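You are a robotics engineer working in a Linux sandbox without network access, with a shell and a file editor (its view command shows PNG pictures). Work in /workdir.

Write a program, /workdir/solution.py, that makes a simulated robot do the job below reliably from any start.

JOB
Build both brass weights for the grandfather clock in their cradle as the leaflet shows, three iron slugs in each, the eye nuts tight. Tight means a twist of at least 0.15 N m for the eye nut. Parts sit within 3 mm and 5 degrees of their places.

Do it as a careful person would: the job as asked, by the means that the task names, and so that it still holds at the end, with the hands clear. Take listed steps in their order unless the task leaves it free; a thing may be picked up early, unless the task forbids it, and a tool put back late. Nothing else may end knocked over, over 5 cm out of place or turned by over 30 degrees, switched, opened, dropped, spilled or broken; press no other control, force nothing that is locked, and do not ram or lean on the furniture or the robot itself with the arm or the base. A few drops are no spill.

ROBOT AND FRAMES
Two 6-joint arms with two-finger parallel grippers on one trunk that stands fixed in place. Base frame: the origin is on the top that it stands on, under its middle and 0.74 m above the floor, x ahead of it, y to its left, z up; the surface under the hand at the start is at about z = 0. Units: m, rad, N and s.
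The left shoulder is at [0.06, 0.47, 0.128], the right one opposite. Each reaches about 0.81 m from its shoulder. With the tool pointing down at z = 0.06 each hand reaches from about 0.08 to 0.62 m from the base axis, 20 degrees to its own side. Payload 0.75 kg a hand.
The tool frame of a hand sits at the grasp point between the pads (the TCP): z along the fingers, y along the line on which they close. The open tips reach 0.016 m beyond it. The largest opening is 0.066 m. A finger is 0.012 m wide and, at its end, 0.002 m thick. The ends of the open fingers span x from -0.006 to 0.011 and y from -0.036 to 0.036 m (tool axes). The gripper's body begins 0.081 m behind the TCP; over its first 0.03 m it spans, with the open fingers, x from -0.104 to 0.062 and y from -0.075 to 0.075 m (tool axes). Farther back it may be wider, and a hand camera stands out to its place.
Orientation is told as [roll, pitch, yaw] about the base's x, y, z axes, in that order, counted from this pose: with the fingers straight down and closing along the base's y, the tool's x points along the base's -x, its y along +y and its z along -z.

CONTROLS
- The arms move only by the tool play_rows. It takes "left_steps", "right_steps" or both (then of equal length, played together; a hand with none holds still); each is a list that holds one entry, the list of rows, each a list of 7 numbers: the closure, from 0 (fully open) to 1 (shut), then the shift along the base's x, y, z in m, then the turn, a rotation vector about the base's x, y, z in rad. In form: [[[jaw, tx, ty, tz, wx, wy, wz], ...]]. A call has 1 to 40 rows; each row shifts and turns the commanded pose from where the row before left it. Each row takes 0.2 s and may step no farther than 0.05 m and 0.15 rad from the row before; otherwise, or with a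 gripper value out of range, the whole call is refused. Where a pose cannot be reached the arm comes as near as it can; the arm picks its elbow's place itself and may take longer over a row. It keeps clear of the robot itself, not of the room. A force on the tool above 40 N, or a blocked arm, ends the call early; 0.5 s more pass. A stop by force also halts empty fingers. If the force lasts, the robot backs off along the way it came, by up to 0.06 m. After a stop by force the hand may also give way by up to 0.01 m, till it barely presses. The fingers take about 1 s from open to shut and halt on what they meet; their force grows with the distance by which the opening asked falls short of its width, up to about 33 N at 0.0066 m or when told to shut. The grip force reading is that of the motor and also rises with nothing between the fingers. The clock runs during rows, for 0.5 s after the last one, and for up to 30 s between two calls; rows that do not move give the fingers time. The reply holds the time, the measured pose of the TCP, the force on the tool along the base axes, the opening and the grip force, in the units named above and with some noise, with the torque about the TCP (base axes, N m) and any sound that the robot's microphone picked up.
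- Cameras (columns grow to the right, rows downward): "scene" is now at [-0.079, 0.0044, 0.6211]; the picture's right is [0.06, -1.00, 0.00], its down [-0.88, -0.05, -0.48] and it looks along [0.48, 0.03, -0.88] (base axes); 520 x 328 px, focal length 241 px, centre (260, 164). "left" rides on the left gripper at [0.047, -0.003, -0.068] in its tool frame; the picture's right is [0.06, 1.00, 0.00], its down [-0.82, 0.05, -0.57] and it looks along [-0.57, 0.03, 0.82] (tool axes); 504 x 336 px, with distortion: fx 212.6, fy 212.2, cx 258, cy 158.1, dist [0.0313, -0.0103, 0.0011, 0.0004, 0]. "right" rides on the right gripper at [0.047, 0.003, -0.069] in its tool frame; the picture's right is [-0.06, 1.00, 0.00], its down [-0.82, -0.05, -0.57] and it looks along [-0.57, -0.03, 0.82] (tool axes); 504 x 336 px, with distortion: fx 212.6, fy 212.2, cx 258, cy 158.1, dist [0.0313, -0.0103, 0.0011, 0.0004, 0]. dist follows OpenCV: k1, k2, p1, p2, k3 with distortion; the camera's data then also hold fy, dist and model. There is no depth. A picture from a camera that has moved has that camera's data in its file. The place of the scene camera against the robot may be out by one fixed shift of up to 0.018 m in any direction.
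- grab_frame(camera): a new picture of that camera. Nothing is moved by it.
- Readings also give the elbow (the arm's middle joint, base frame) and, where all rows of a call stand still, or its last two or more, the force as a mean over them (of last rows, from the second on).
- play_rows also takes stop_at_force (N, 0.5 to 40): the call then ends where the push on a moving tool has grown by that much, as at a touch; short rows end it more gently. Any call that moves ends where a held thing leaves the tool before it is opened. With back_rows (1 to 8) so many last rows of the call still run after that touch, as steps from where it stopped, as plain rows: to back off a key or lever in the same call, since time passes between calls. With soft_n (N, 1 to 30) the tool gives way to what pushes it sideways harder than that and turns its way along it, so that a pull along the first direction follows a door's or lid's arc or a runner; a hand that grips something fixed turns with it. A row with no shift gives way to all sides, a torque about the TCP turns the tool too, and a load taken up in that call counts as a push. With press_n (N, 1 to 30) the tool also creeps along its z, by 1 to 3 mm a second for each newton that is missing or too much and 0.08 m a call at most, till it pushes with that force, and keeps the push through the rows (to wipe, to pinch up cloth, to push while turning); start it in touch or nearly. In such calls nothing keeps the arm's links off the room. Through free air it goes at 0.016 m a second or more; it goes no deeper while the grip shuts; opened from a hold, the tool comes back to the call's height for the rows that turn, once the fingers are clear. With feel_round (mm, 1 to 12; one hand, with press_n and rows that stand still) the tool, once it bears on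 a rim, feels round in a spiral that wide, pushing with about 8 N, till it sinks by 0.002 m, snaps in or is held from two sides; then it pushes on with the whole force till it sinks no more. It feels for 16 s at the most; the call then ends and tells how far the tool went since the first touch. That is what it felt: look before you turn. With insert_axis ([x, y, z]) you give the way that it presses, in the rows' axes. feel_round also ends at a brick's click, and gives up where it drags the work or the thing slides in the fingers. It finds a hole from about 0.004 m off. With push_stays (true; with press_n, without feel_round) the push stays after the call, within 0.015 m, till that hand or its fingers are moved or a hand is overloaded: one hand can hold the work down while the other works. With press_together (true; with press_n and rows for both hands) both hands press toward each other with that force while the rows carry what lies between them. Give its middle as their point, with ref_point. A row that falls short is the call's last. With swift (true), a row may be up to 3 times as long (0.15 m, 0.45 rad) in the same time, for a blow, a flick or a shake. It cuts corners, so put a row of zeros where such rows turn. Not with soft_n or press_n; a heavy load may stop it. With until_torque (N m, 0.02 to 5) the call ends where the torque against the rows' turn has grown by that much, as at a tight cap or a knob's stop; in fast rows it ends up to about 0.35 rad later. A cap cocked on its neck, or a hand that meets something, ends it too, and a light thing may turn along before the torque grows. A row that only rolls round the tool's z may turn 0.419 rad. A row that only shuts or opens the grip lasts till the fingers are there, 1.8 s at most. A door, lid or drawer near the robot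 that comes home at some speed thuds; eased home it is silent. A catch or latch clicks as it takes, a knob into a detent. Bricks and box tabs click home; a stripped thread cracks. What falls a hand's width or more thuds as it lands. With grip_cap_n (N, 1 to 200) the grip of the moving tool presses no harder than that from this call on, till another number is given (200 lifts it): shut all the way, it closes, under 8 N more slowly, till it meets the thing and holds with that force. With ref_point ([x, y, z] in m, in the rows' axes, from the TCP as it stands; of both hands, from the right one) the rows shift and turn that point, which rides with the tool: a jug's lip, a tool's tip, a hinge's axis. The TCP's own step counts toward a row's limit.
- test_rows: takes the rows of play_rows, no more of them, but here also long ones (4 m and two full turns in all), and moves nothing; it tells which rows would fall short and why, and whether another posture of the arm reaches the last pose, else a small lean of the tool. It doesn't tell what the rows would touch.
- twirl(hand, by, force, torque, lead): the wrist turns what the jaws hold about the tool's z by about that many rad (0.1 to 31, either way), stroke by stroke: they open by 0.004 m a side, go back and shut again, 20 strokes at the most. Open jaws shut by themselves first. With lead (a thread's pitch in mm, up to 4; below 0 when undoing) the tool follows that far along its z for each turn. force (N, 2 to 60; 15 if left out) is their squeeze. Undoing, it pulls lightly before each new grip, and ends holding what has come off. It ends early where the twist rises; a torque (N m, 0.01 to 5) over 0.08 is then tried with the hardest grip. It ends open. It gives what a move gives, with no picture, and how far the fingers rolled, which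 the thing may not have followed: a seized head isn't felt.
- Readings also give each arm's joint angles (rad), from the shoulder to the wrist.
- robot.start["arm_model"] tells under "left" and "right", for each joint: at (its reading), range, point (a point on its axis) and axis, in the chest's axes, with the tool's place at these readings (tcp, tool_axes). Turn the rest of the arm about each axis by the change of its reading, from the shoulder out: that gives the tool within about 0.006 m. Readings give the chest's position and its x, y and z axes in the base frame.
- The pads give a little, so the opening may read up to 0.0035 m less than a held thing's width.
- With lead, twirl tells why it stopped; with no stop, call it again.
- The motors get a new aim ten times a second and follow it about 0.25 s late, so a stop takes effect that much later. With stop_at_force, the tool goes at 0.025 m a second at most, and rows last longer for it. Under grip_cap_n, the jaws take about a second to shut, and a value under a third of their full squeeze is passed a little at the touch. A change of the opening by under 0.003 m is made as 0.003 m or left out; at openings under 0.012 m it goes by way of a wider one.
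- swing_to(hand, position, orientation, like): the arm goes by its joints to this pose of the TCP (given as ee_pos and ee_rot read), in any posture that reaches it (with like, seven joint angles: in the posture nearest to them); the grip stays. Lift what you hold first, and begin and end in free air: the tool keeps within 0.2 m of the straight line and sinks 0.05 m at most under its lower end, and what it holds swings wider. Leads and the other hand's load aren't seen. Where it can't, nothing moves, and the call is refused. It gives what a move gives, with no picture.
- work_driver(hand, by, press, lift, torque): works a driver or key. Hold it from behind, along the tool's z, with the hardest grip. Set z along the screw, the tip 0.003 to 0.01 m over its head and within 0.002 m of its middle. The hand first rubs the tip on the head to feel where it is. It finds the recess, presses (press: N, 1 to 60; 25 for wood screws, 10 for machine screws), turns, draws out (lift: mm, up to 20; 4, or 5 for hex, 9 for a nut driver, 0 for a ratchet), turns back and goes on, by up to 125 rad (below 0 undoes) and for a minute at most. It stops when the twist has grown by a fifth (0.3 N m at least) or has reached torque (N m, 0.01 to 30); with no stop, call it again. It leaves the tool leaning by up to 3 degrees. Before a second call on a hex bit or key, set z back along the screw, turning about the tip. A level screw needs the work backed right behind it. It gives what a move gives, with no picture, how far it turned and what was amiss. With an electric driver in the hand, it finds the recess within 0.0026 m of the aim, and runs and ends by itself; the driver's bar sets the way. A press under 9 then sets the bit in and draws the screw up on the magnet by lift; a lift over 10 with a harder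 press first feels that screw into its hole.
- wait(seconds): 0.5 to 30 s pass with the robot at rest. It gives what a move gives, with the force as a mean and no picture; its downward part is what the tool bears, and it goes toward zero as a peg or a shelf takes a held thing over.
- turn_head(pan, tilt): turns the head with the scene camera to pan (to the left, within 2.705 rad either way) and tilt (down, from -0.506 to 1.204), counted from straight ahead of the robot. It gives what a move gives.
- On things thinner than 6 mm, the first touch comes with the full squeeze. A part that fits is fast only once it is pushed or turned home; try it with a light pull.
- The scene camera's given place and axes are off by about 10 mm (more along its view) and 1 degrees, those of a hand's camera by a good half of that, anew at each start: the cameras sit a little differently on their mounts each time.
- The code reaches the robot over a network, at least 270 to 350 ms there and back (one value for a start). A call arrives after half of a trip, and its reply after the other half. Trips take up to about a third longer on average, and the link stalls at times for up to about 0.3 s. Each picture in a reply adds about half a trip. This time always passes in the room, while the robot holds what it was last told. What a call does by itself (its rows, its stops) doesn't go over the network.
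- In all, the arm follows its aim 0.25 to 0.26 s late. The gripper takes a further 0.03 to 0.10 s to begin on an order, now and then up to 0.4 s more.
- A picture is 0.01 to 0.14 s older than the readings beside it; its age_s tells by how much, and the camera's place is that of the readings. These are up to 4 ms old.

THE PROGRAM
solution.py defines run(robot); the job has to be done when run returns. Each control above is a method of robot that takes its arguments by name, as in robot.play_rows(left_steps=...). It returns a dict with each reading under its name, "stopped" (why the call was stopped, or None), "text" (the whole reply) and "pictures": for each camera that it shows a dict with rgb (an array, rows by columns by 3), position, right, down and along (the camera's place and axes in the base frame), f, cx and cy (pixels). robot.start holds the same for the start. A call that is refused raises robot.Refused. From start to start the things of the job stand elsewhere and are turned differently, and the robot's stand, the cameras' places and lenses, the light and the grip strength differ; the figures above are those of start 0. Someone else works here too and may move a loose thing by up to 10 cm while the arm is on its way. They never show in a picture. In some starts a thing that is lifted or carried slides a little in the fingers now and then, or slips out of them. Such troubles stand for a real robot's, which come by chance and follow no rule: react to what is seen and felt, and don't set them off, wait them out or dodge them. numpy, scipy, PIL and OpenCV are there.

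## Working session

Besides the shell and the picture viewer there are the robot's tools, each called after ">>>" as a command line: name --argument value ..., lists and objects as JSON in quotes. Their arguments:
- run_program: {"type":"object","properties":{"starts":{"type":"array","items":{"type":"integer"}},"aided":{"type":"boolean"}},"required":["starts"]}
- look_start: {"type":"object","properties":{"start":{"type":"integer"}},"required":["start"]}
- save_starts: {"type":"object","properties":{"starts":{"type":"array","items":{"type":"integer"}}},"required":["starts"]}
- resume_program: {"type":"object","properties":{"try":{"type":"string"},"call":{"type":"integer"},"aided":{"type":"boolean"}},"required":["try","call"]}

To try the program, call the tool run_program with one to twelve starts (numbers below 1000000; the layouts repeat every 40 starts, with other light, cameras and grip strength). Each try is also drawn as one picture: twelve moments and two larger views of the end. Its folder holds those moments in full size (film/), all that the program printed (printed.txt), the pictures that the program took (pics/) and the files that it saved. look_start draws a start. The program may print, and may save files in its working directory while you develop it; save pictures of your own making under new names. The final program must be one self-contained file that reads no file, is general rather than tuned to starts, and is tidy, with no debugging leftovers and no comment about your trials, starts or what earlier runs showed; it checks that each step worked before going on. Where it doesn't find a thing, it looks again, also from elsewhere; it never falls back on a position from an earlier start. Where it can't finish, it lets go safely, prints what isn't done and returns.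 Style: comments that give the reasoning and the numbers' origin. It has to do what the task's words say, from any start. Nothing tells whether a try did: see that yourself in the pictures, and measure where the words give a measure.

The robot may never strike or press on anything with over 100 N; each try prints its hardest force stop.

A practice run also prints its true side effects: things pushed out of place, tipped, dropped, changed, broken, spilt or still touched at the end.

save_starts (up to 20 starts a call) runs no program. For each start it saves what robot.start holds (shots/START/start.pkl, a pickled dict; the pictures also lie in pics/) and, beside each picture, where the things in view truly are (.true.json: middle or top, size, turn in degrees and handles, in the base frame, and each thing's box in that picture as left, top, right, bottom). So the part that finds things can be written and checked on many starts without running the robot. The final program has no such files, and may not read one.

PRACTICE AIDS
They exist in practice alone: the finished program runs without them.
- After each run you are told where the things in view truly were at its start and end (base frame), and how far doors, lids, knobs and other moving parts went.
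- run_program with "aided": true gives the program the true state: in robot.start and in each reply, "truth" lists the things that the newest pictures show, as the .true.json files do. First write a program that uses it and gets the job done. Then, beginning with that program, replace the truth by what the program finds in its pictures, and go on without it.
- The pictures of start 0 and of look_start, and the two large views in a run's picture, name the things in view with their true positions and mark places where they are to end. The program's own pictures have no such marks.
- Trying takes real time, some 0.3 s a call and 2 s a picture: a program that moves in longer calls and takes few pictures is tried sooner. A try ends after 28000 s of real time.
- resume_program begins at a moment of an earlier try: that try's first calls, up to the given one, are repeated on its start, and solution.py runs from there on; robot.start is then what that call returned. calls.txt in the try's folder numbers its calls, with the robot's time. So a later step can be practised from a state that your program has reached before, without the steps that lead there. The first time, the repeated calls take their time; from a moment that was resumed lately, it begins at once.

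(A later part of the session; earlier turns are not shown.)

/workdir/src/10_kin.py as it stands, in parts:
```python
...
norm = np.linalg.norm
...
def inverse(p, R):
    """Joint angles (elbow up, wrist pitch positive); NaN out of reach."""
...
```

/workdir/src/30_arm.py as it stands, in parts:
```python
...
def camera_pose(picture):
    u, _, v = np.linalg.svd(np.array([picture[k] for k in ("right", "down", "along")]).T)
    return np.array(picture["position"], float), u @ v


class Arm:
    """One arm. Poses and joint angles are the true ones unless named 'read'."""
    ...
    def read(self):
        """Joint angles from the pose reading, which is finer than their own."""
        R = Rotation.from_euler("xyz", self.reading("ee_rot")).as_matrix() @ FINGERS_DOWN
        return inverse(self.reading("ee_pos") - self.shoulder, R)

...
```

>>> run_program --starts '[41,42,43,49,58,68]' --aided true

```text
start 41: the program ran to its end; ended at 121 s after 54 calls; force stops 0; side effects: none; picture: runs/026_start41/film.png
truly, at the start (base frame, m): weight spindle middle [0.113, 0.282, 0.087], turned -173.0 degrees; iron slug middle [0.26, 0.358, 0.021], turned 173.0 degrees; iron slug middle [0.548, 0.296, 0.021], turned 95.0 degrees; iron slug middle [0.294, 0.219, 0.021], turned 61.0 degrees; brass shell middle [0.131, -0.276, 0.069], turned 102.0 degrees; brass top middle [0.217, -0.16, 0.008], turned 166.0 degrees; weight spindle middle [0.451, -0.149, 0.087], turned -50.0 degrees; iron slug middle [0.249, 0.068, 0.021], turned 176.0 degrees; iron slug middle [0.196, 0.168, 0.021], turned 31.0 degrees; iron slug middle [0.439, 0.031, 0.021], turned 26.0 degrees; brass shell middle [0.528, -0.335, 0.069], turned 134.0 degrees; brass top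 middle [0.237, -0.377, 0.008], turned 104.0 degrees; eye nut middle [0.364, -0.284, 0.006], turned 112.0 degrees; eye nut middle [0.129, -0.177, 0.006], turned 19.0 degrees; parts board middle [0.44, 0.21, 0.009], turned -90.0 degrees; leaflet middle [0.619, -0.057, 0.133], turned -90.0 degrees
truly, at the end (base frame, m): weight spindle middle [0.113, 0.282, 0.087], turned -173.0 degrees; iron slug middle [0.26, 0.358, 0.021], turned 173.0 degrees; iron slug middle [0.548, 0.296, 0.021], turned 95.0 degrees; iron slug middle [0.294, 0.219, 0.021], turned 61.0 degrees; brass shell middle [0.131, -0.276, 0.069], turned 102.0 degrees; brass top middle [0.217, -0.16, 0.008], turned 166.0 degrees; weight spindle middle [0.451, -0.149, 0.087], turned -50.0 degrees; iron slug middle [0.249, 0.068, 0.021], turned 176.0 degrees; iron slug middle [0.196, 0.168, 0.021], turned 31.0 degrees; iron slug middle [0.439, 0.031, 0.021], turned 26.0 degrees; brass shell middle [0.528, -0.335, 0.069], turned 134.0 degrees; brass top middle [0.237, -0.377, 0.008], turned 104.0 degrees; eye nut middle [0.364, -0.284, 0.006], turned 112.0 degrees; eye nut middle [0.129, -0.177, 0.006], turned 19.0 degrees
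arrival [0.2125 0.0333 1.0833] [1.0138 1.0652 1.0703] 120.4

start 42: the program ran to its end; ended at 115 s after 54 calls; force stops 0; side effects: none; picture: runs/026_start42/film.png
truly, at the start (base frame, m): weight spindle middle [0.205, 0.447, 0.076], turned 15.0 degrees; iron slug middle [0.156, 0.353, 0.021], turned 10.0 degrees; iron slug middle [0.422, -0.01, 0.021], turned -50.0 degrees; iron slug middle [0.442, 0.121, 0.021], turned 158.0 degrees; brass shell middle [0.085, -0.1, 0.069], turned -135.0 degrees; brass top middle [0.279, -0.18, 0.008], turned -84.0 degrees; weight spindle middle [0.111, 0.151, 0.087], turned -107.0 degrees; iron slug middle [0.337, 0.478, 0.021], turned -159.0 degrees; iron slug middle [0.215, 0.116, 0.021], turned -141.0 degrees; iron slug middle [0.258, 0.374, 0.021], turned 172.0 degrees; brass shell middle [0.416, -0.142, 0.069], turned -22.0 degrees; brass top middle [0.223, -0.28, 0.008], turned -102.0 degrees; eye nut middle [0.201, -0.354, 0.006], turned -176.0 degrees; eye nut middle [0.199, -0.001, 0.006], turned 7.0 degrees; parts board middle [0.44, 0.31, 0.009], turned -90.0 degrees
truly, at the end (base frame, m): weight spindle middle [0.205, 0.447, 0.076], turned 15.0 degrees; iron slug middle [0.156, 0.353, 0.021], turned 10.0 degrees; iron slug middle [0.422, -0.01, 0.021], turned -50.0 degrees; iron slug middle [0.442, 0.121, 0.021], turned 158.0 degrees; brass shell middle [0.085, -0.1, 0.069], turned -135.0 degrees; brass top middle [0.279, -0.18, 0.008], turned -84.0 degrees; weight spindle middle [0.111, 0.151, 0.087], turned -107.0 degrees; iron slug middle [0.337, 0.478, 0.021], turned -159.0 degrees; iron slug middle [0.215, 0.116, 0.021], turned -141.0 degrees; iron slug middle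 [0.258, 0.374, 0.021], turned 172.0 degrees; brass shell middle [0.416, -0.142, 0.069], turned -22.0 degrees; brass top middle [0.223, -0.28, 0.008], turned -102.0 degrees; eye nut middle [0.201, -0.354, 0.006], turned -176.0 degrees; eye nut middle [0.199, -0.001, 0.006], turned 7.0 degrees; parts board middle [0.44, 0.31, 0.009], turned -90.0 degrees
arrival [-0.1167  0.3958  1.0583] [1.4165 1.4374 1.6703] 114.8

start 43: the program ran to its end; ended at 114 s after 54 calls; force stops 0; side effects: none; picture: runs/026_start43/film.png
truly, at the start (base frame, m): weight spindle middle [0.309, 0.103, 0.087], turned 8.0 degrees; iron slug middle [-0.122, 0.244, 0.021], turned 85.0 degrees; iron slug middle [0.126, 0.226, 0.021], turned -82.0 degrees; iron slug middle [0.13, 0.329, 0.021], turned -17.0 degrees; brass shell middle [-0.066, -0.146, 0.069], turned 156.0 degrees; brass top middle [0.101, -0.26, 0.008], turned -44.0 degrees; weight spindle middle [0.43, 0.322, 0.087], turned 160.0 degrees; iron slug middle [0.32, 0.47, 0.021], turned -6.0 degrees; iron slug middle [0.309, -0.015, 0.021], turned -49.0 degrees; iron slug middle [0.049, 0.12, 0.021], turned -5.0 degrees; brass shell middle [0.09, -0.068, 0.069], turned -178.0 degrees; brass top middle [0.264, -0.139, 0.008], turned 33.0 degrees; eye nut middle [0.012, -0.201, 0.006], turned 77.0 degrees; eye nut middle [0.191, -0.335, 0.006], turned -76.0 degrees; parts board middle [0.29, 0.31, 0.009], turned -90.0 degrees; leaflet middle [0.47, -0.068, 0.133], turned -87.0 degrees
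truly, at the end (base frame, m): weight spindle middle [0.309, 0.103, 0.087], turned 8.0 degrees; iron slug middle [-0.122, 0.244, 0.021], turned 85.0 degrees; iron slug middle [0.126, 0.226, 0.021], turned -82.0 degrees; iron slug middle [0.13, 0.329, 0.021], turned -17.0 degrees; brass shell middle [-0.066, -0.146, 0.069], turned 156.0 degrees; brass top middle [0.101, -0.26, 0.008], turned -44.0 degrees; weight spindle middle [0.43, 0.322, 0.087], turned 160.0 degrees; iron slug middle [0.32, 0.47, 0.021], turned -6.0 degrees; iron slug middle [0.309, -0.015, 0.021], turned -49.0 degrees; iron slug middle [0.049, 0.12, 0.021], turned -5.0 degrees; brass shell middle [0.09, -0.068, 0.069], turned -178.0 degrees; brass top middle [0.264, -0.139, 0.008], turned 33.0 degrees; eye nut middle [0.012, -0.201, 0.006], turned 77.0 degrees; eye nut middle [0.191, -0.335, 0.006], turned -76.0 degrees; parts board middle [0.29, 0.31, 0.009], turned -90.0 degrees
arrival [-0.3792 -0.35    1.0542] [1.3089 1.4172 0.8134] 113.8

start 49: the program ran to its end; ended at 120 s after 54 calls; force stops 0; side effects: none; picture: runs/026_start49/film.png
truly, at the start (base frame, m): weight spindle middle [0.41, 0.333, 0.076], turned 97.0 degrees; iron slug middle [0.104, 0.253, 0.021], turned 92.0 degrees; iron slug middle [0.18, 0.271, 0.021], turned 100.0 degrees; iron slug middle [0.264, 0.128, 0.021], turned 111.0 degrees; brass shell middle [0.437, -0.189, 0.069], turned 83.0 degrees; brass top middle [0.378, -0.505, 0.008], turned 43.0 degrees; weight spindle middle [0.168, -0.021, 0.087], turned 175.0 degrees; iron slug middle [0.253, 0.374, 0.021], turned 156.0 degrees; iron slug middle [0.071, 0.108, 0.021], turned -20.0 degrees; iron slug middle [0.443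, -0.028, 0.021], turned 41.0 degrees; brass shell middle [0.328, -0.252, 0.069], turned 85.0 degrees; brass top middle [0.25, -0.163, 0.008], turned 2.0 degrees; eye nut middle [0.233, -0.251, 0.006], turned -56.0 degrees; eye nut middle [0.14, -0.223, 0.006], turned 169.0 degrees; leaflet middle [0.615, -0.142, 0.133], turned -92.0 degrees; parts board middle [0.437, 0.18, 0.009], turned -60.0 degrees
truly, at the end (base frame, m): weight spindle middle [0.41, 0.333, 0.076], turned 97.0 degrees; iron slug middle [0.104, 0.253, 0.021], turned 92.0 degrees; iron slug middle [0.18, 0.271, 0.021], turned 100.0 degrees; iron slug middle [0.264, 0.128, 0.021], turned 111.0 degrees; brass shell middle [0.437, -0.189, 0.069], turned 83.0 degrees; brass top middle [0.378, -0.505, 0.008], turned 43.0 degrees; weight spindle middle [0.168, -0.021, 0.087], turned 175.0 degrees; iron slug middle [0.253, 0.374, 0.021], turned 156.0 degrees; iron slug middle [0.071, 0.108, 0.021], turned -20.0 degrees; iron slug middle [0.443, -0.028, 0.021], turned 41.0 degrees; brass shell middle [0.328, -0.252, 0.069], turned 85.0 degrees; brass top middle [0.25, -0.163, 0.008], turned 2.0 degrees; eye nut middle [0.233, -0.251, 0.006], turned -56.0 degrees; eye nut middle [0.14, -0.223, 0.006], turned 169.0 degrees
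arrival [-0.2875 -0.0333  1.3583] [1.3923 1.2799 1.0762] 120.0

start 58: the program crashed; ended at 6 s after 3 calls; force stops 0; side effects: none; picture: runs/026_start58/film.png
truly, at the start (base frame, m): weight spindle middle [0.57, 0.267, 0.087], turned 38.0 degrees; iron slug middle [0.261, 0.229, 0.021], turned -49.0 degrees; iron slug middle [0.12, 0.128, 0.021], turned 40.0 degrees; iron slug middle [0.291, 0.362, 0.021], turned -3.0 degrees; brass shell middle [0.289, -0.218, 0.069], turned -130.0 degrees; brass top middle [0.554, -0.436, 0.008], turned -147.0 degrees; weight spindle middle [0.464, -0.012, 0.087], turned 48.0 degrees; iron slug middle [0.25, -0.054, 0.021], turned -149.0 degrees; iron slug middle [0.037, 0.195, 0.021], turned -23.0 degrees; iron slug middle [0.373, 0.452, 0.021], turned 87.0 degrees; brass shell middle [0.459, -0.191, 0.069], turned -78.0 degrees; brass top middle [0.263, -0.348, 0.008], turned -25.0 degrees; eye nut middle [0.491, -0.34, 0.006], turned -7.0 degrees; eye nut middle [0.086, -0.252, 0.006], turned 119.0 degrees; parts board middle [0.44, 0.26, 0.009], turned -90.0 degrees; leaflet middle [0.636, -0.064, 0.133], turned -90.0 degrees
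truly, at the end (base frame, m): weight spindle middle [0.57, 0.267, 0.087], turned 38.0 degrees; iron slug middle [0.261, 0.229, 0.021], turned -49.0 degrees; iron slug middle [0.12, 0.128, 0.021], turned 40.0 degrees; iron slug middle [0.291, 0.362, 0.021], turned -3.0 degrees; brass shell middle [0.289, -0.218, 0.069], turned -130.0 degrees; brass top middle [0.554, -0.436, 0.008], turned -147.0 degrees; weight spindle middle [0.464, -0.012, 0.087], turned 48.0 degrees; iron slug middle [0.25, -0.054, 0.021], turned -149.0 degrees; iron slug middle [0.037, 0.195, 0.021], turned -23.0 degrees; iron slug middle [0.373, 0.452, 0.021], turned 87.0 degrees; brass shell middle [0.459, -0.191, 0.069], turned -78.0 degrees; brass top middle [0.263, -0.348, 0.008], turned -25.0 degrees; eye nut middle [0.491, -0.34, 0.006], turned -7.0 degrees; eye nut middle [0.086, -0.252, 0.006], turned 119.0 degrees; leaflet middle [0.636, -0.064, 0.133], turned -90.0 degrees; parts board middle [0.44, 0.26, 0.009], turned -90.0 degrees
Traceback (most recent call last):
  File "solution.py", line 421, in run
    p,R=a.pose(); a.swing([a.joints(np.r_[p[:2],max(p[2],0.27)],R),PARK])
                  ~~~~~~~^^^^^^^^^^^^^^^^^^^^^^^^^^^^^^^^^^^^^^^^^^^^^^^^
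  File "solution.py", line 356, in swing
    pace = np.r_[0.3, 0.7, np.ones(int(cost[-1] * (1.4 if self.held else 1))), 0.5, 0.2]
                                   ~~~^^^^^^^^^^^^^^^^^^^^^^^^^^^^^^^^^^^^^^
ValueError: cannot convert float NaN to integer

start 68: the program ran to its end; ended at 119 s after 54 calls; force stops 0; side effects: none; picture: runs/026_start68/film.png
truly, at the start (base frame, m): weight spindle middle [0.326, 0.143, 0.087], turned 130.0 degrees; iron slug middle [0.125, 0.243, 0.021], turned 157.0 degrees; iron slug middle [0.231, 0.121, 0.021], turned 165.0 degrees; iron slug middle [0.431, -0.096, 0.021], turned 143.0 degrees; brass shell middle [0.4, -0.348, 0.069], turned 139.0 degrees; brass top middle [0.165, -0.169, 0.008], turned 38.0 degrees; weight spindle middle [0.24, 0.434, 0.087], turned -124.0 degrees; iron slug middle [0.269, 0.303, 0.021], turned -99.0 degrees; iron slug middle [0.262, 0.036, 0.021], turned -12.0 degrees; iron slug middle [0.434, 0.019, 0.021], turned -13.0 degrees; brass shell middle [0.452, -0.455, 0.069], turned -177.0 degrees; brass top middle [0.309, -0.459, 0.008], turned -18.0 degrees; eye nut middle [0.373, -0.23, 0.006], turned -173.0 degrees; eye nut middle [0.093, -0.346, 0.006], turned 82.0 degrees; parts board middle [0.44, 0.21, 0.009], turned -90.0 degrees; leaflet middle [0.606, -0.066, 0.133], turned -90.0 degrees
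truly, at the end (base frame, m): weight spindle middle [0.326, 0.143, 0.087], turned 130.0 degrees; iron slug middle [0.125, 0.243, 0.021], turned 157.0 degrees; iron slug middle [0.231, 0.121, 0.021], turned 165.0 degrees; iron slug middle [0.431, -0.096, 0.021], turned 143.0 degrees; brass shell middle [0.4, -0.348, 0.069], turned 139.0 degrees; brass top middle [0.165, -0.169, 0.008], turned 38.0 degrees; weight spindle middle [0.24, 0.434, 0.087], turned -124.0 degrees; iron slug middle [0.269, 0.303, 0.021], turned -99.0 degrees; iron slug middle [0.262, 0.036, 0.021], turned -12.0 degrees; iron slug middle [0.434, 0.019, 0.021], turned -13.0 degrees; brass shell middle [0.452, -0.455, 0.069], turned -177.0 degrees; brass top middle [0.309, -0.459, 0.008], turned -18.0 degrees; eye nut middle [0.373, -0.23, 0.006], turned -173.0 degrees; eye nut middle [0.093, -0.346, 0.006], turned 82.0 degrees; parts board middle [0.44, 0.21, 0.009], turned -90.0 degrees
arrival [ 0.2917 -0.0208  0.45  ] [1.1704 1.3817 1.0654] 118.9
```

```bash
cd /workdir; cat > dev/load.py <<'E'
import sys,glob,pickle,time
for f in sorted(glob.glob('/workdir/src/*.py')): exec(compile(open(f).read(),f,'exec'))
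np.set_printoptions(precision=4,suppress=True,linewidth=220)
class Fake:
    def __init__(s,start): s.start=start
    def swing_to(s,**kw): return s.start
def load(d):
    L=pickle.load(open(d+'/log.pkl','rb')); rob=Fake(L['start']); arms={s:Arm(rob,s) for s in('left','right')}
    for e in L['pics']:
        e['P']['rgb']=cv2.imdecode(e['P']['png'],1); a=arms[e['side']]
        eye,axes=camera_pose(e['P']); R=axes@a.mount[1].T; e['read']=inverse(eye-R@a.mount[0]-a.shoulder,R); e['arm']=a
    return L,arms
def truths(pics):
    T=[]
    for e in pics:
        for t in e['truth'] or []:
            if not any(o['name']==t['name'] and norm(np.array(o['centre'])-t['centre'])<0.005 for o in T): T.append(t)
    return T
KIND={'weight spindle':'spindle','iron slug':'slug','brass shell':'shell','brass top':'top','eye nut':'nut'}
def tile(ims,cols,name,scale=1):
    h=max(m.shape[0] for m in ims); w=max(m.shape[1] for m in ims); W=np.zeros(((len(ims)+cols-1)//cols*h,cols*w,3),np.uint8)
    for i,m in enumerate(ims): W[i//cols*h:i//cols*h+m.shape[0],i%cols*w:i%cols*w+m.shape[1]]=m if m.ndim==3 else m[...,None]
    cv2.imwrite('/workdir/pics/'+name+'.png',cv2.resize(W[...,::-1],None,fx=scale,fy=scale,interpolation=cv2.INTER_AREA if scale<1 else cv2.INTER_CUBIC))
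E
python3 - <<'E'
exec(open('dev/load.py').read())
for s in (41,42,43,49,68):
    L,arms=load(f'runs/026_start{s}')
    for side in arms:
        o=[]
        for e in L['pics']:
            if e['side']!=side: continue
            f=cv2.GaussianBlur(e['P']['rgb'].astype(np.float32),(0,0),.8)+4; a=np.log(f[...,1]/f[...,0]); b=np.log(f[...,1]/f[...,2]); m=(a>0.08)&(a+b>0.3)&(b<0.6)&(f[...,1]>35)
            o.append([np.median(a[m]),np.median(b[m]),np.median(f[...,1][m]),m.mean()])
        o=np.array(o); print(s,side,'a',o[:,0].min().round(2),o[:,0].max().round(2),'b',o[:,1].min().round(2),o[:,1].max().round(2),'g',o[:,2].round(),'frac',o[:,3].min().round(2))
    if s==43: tile([e['P']['rgb'][::-1,::-1] for e in L['pics']],4,'s',0.8)
E
```

```text
41 left a 0.25 0.27 b 0.17 0.18 g [134. 106. 116. 135. 118. 128. 120. 133. 128. 104. 128. 100.] frac 0.23
41 right a 0.22 0.23 b 0.2 0.21 g [137. 120. 102. 131. 109. 127. 120. 134. 103. 112. 109. 105.] frac 0.28
42 left a 0.24 0.25 b 0.24 0.25 g [ 96.  79. 100.  85. 117. 107. 111. 115.  98.  89.  90.  86.] frac 0.23
42 right a 0.21 0.22 b 0.22 0.23 g [ 99.  73. 101. 110.  94. 111. 104. 118.  98.  93. 102. 100.] frac 0.26
43 left a 0.18 0.2 b 0.27 0.29 g [ 86.  74.  90. 116.  90. 105. 105. 109. 110.  96.  90.  89.] frac 0.22
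43 right a 0.2 0.22 b 0.26 0.28 g [106.  88.  97.  99.  94.  97.  99. 144. 104. 100.  99. 114.] frac 0.2
49 left a 0.24 0.26 b 0.24 0.25 g [ 91.  92.  91.  98.  90. 113.  95. 107. 105.  91. 114.  95.] frac 0.26
49 right a 0.19 0.21 b 0.29 0.3 g [102.  72.  85.  90.  88. 106. 106. 111.  94.  86.  87.  99.] frac 0.28
68 left a 0.19 0.2 b 0.25 0.27 g [ 96.  71.  81.  88. 105.  95.  87.  99.  89.  89.  88.  91.] frac 0.25
68 right a 0.19 0.2 b 0.26 0.27 g [ 97.  76.  77.  83.  80.  88.  98.  98.  80.  72. 101.  88.] frac 0.25
```

View /workdir/pics/s.png

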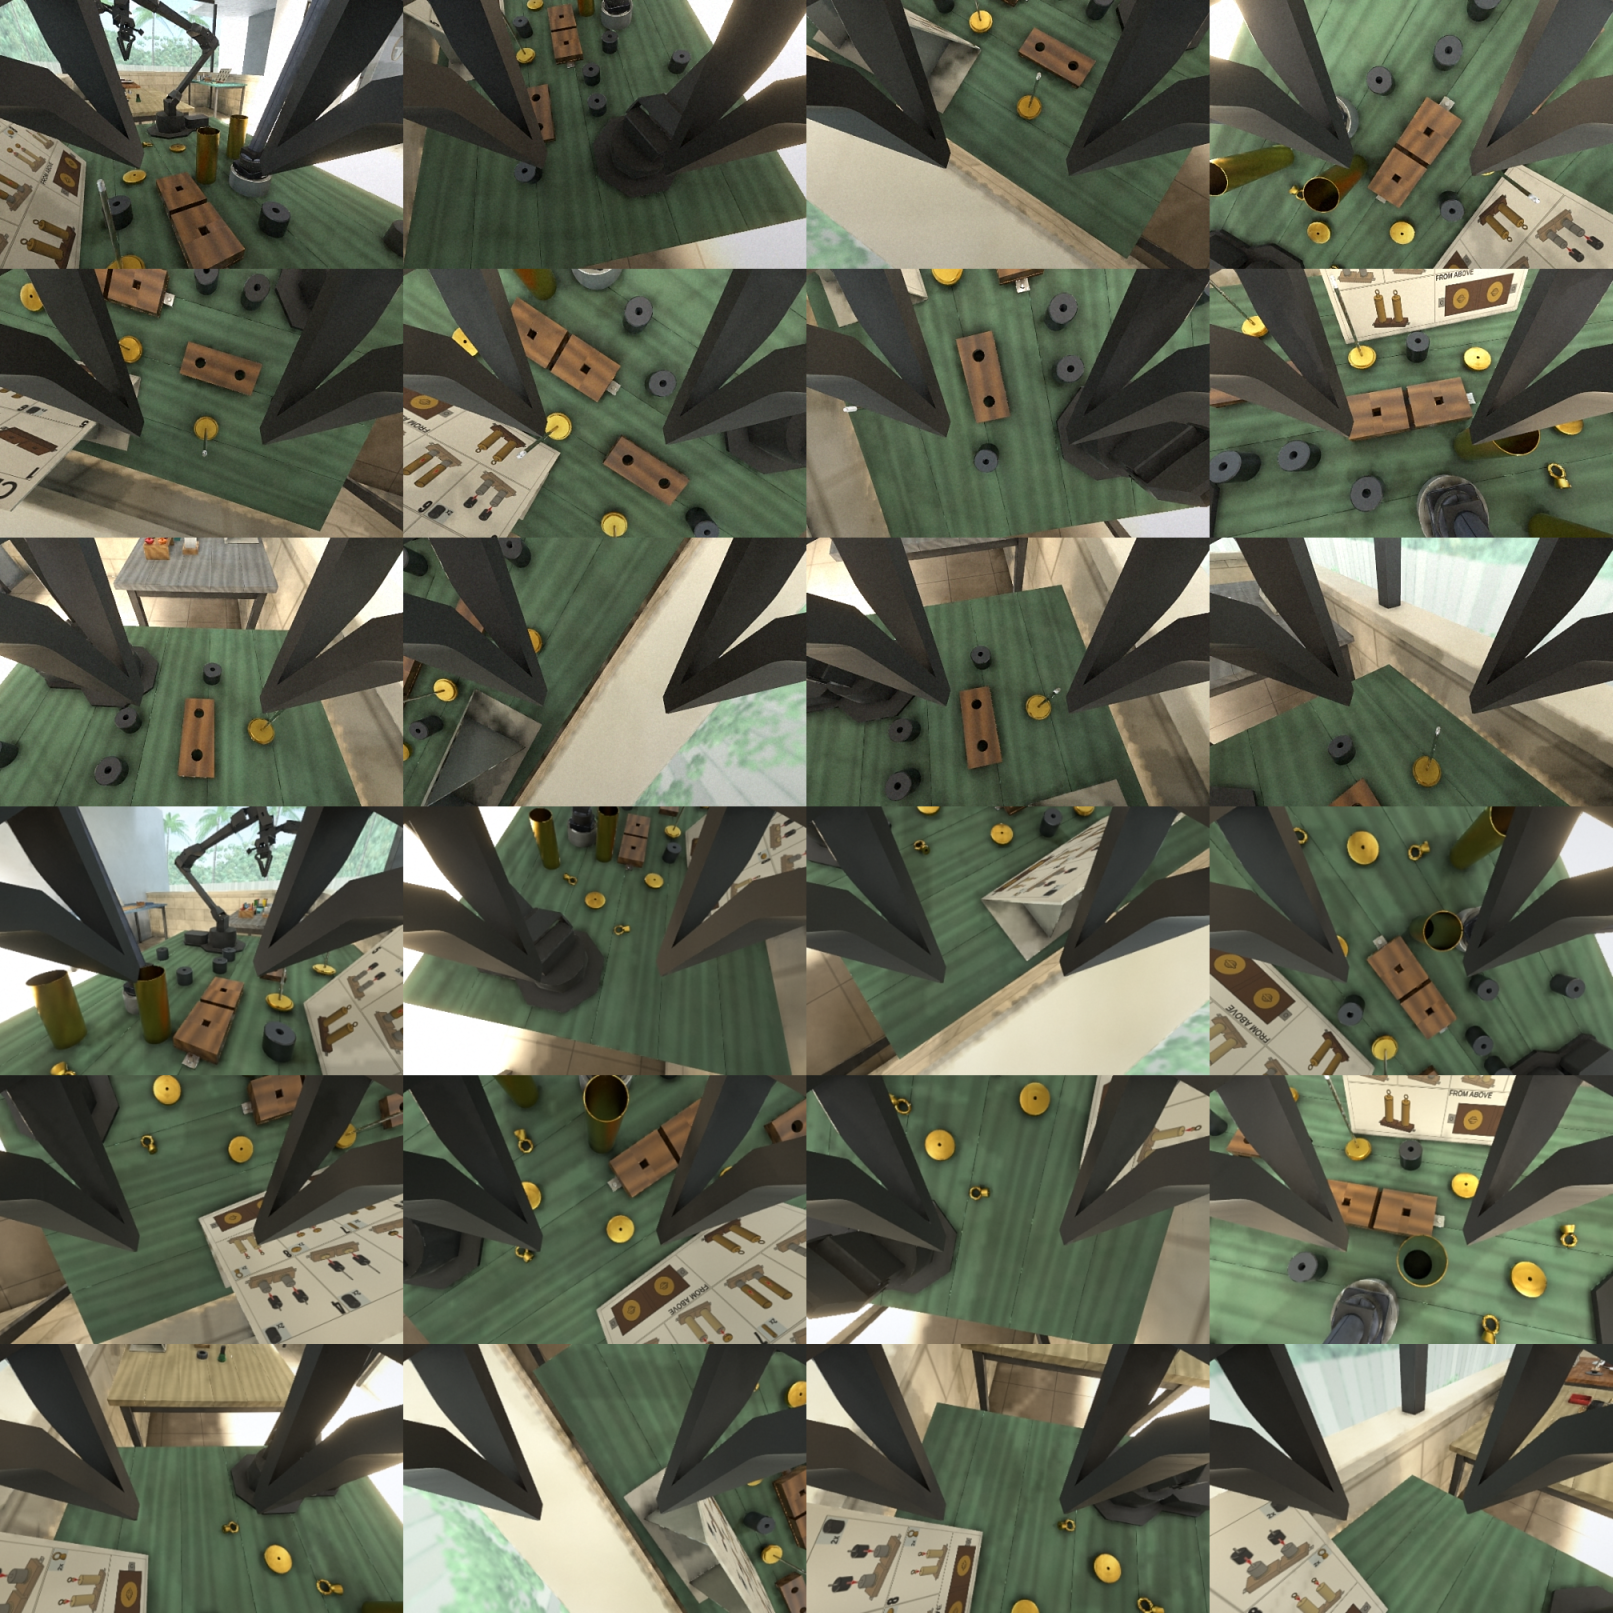

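```bash
cd /workdir; python3 - <<'E'
exec(open('dev/load.py').read())
ims=[]
for s in (41,42,43,49,68):
    L,arms=load(f'runs/026_start{s}')
    H={k:[] for k in ('iron slug','brass shell','brass top','eye nut','parts board','leaflet')}
    for e in L['pics']:
        f=cv2.GaussianBlur(e['P']['rgb'].astype(np.float32),(0,0),.8)+4; a=np.log(f[...,1]/f[...,0]); b=np.log(f[...,1]/f[...,2]); m=(a>0.08)&(a+b>0.3)&(b<0.6)&(f[...,1]>35)
        a-=np.median(a[m]); b-=np.median(b[m]); g=np.log(f[...,1]/np.median(f[...,1][m]))
        H.setdefault('all',[]).append(np.c_[a.ravel(),b.ravel(),g.ravel(),e['P']['rgb'].reshape(-1,3)][::3])
    A=np.vstack(H['all'])
    for j,(lo,hi) in ((1,(-0.8,2.2)),(2,(-2.2,1.3))):
        ix=np.clip(((A[:,0]+1.1)/1.5*300).astype(int),0,299); iy=np.clip(((hi-A[:,j])/(hi-lo)*450).astype(int),0,449)
        n=np.zeros((450,300)); c=np.zeros((450,300,3)); np.add.at(n,(iy,ix),1); np.add.at(c,(iy,ix),A[:,3:])
        c=c/np.maximum(c.max(2,keepdims=True),1)*np.clip(np.log(n+1)/7,0,1)[...,None]*255; c=c.astype(np.uint8)
        for v in np.arange(-1,0.4,0.25): c[::4,int((v+1.1)/1.5*300)]=120
        for v in np.arange(-2,2.1,0.5):
            if lo<v<hi: y=int((hi-v)/(hi-lo)*450); c[y,::4]=120; cv2.putText(c,str(v),(2,y),0,0.4,(255,255,255))
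        ims.append(c)
tile(ims[::2]+ims[1::2],5,'s')
print([t for t in L['pics'][3]['truth']][:1])
E
```

```text
[{'name': 'weight spindle', 'centre': [0.326, 0.143, 0.087], 'size': [0.057, 0.057, 0.175], 'yaw': 130.0, 'tilt': 0, 'foot_top_z': [0.0, 0.175]}]
```

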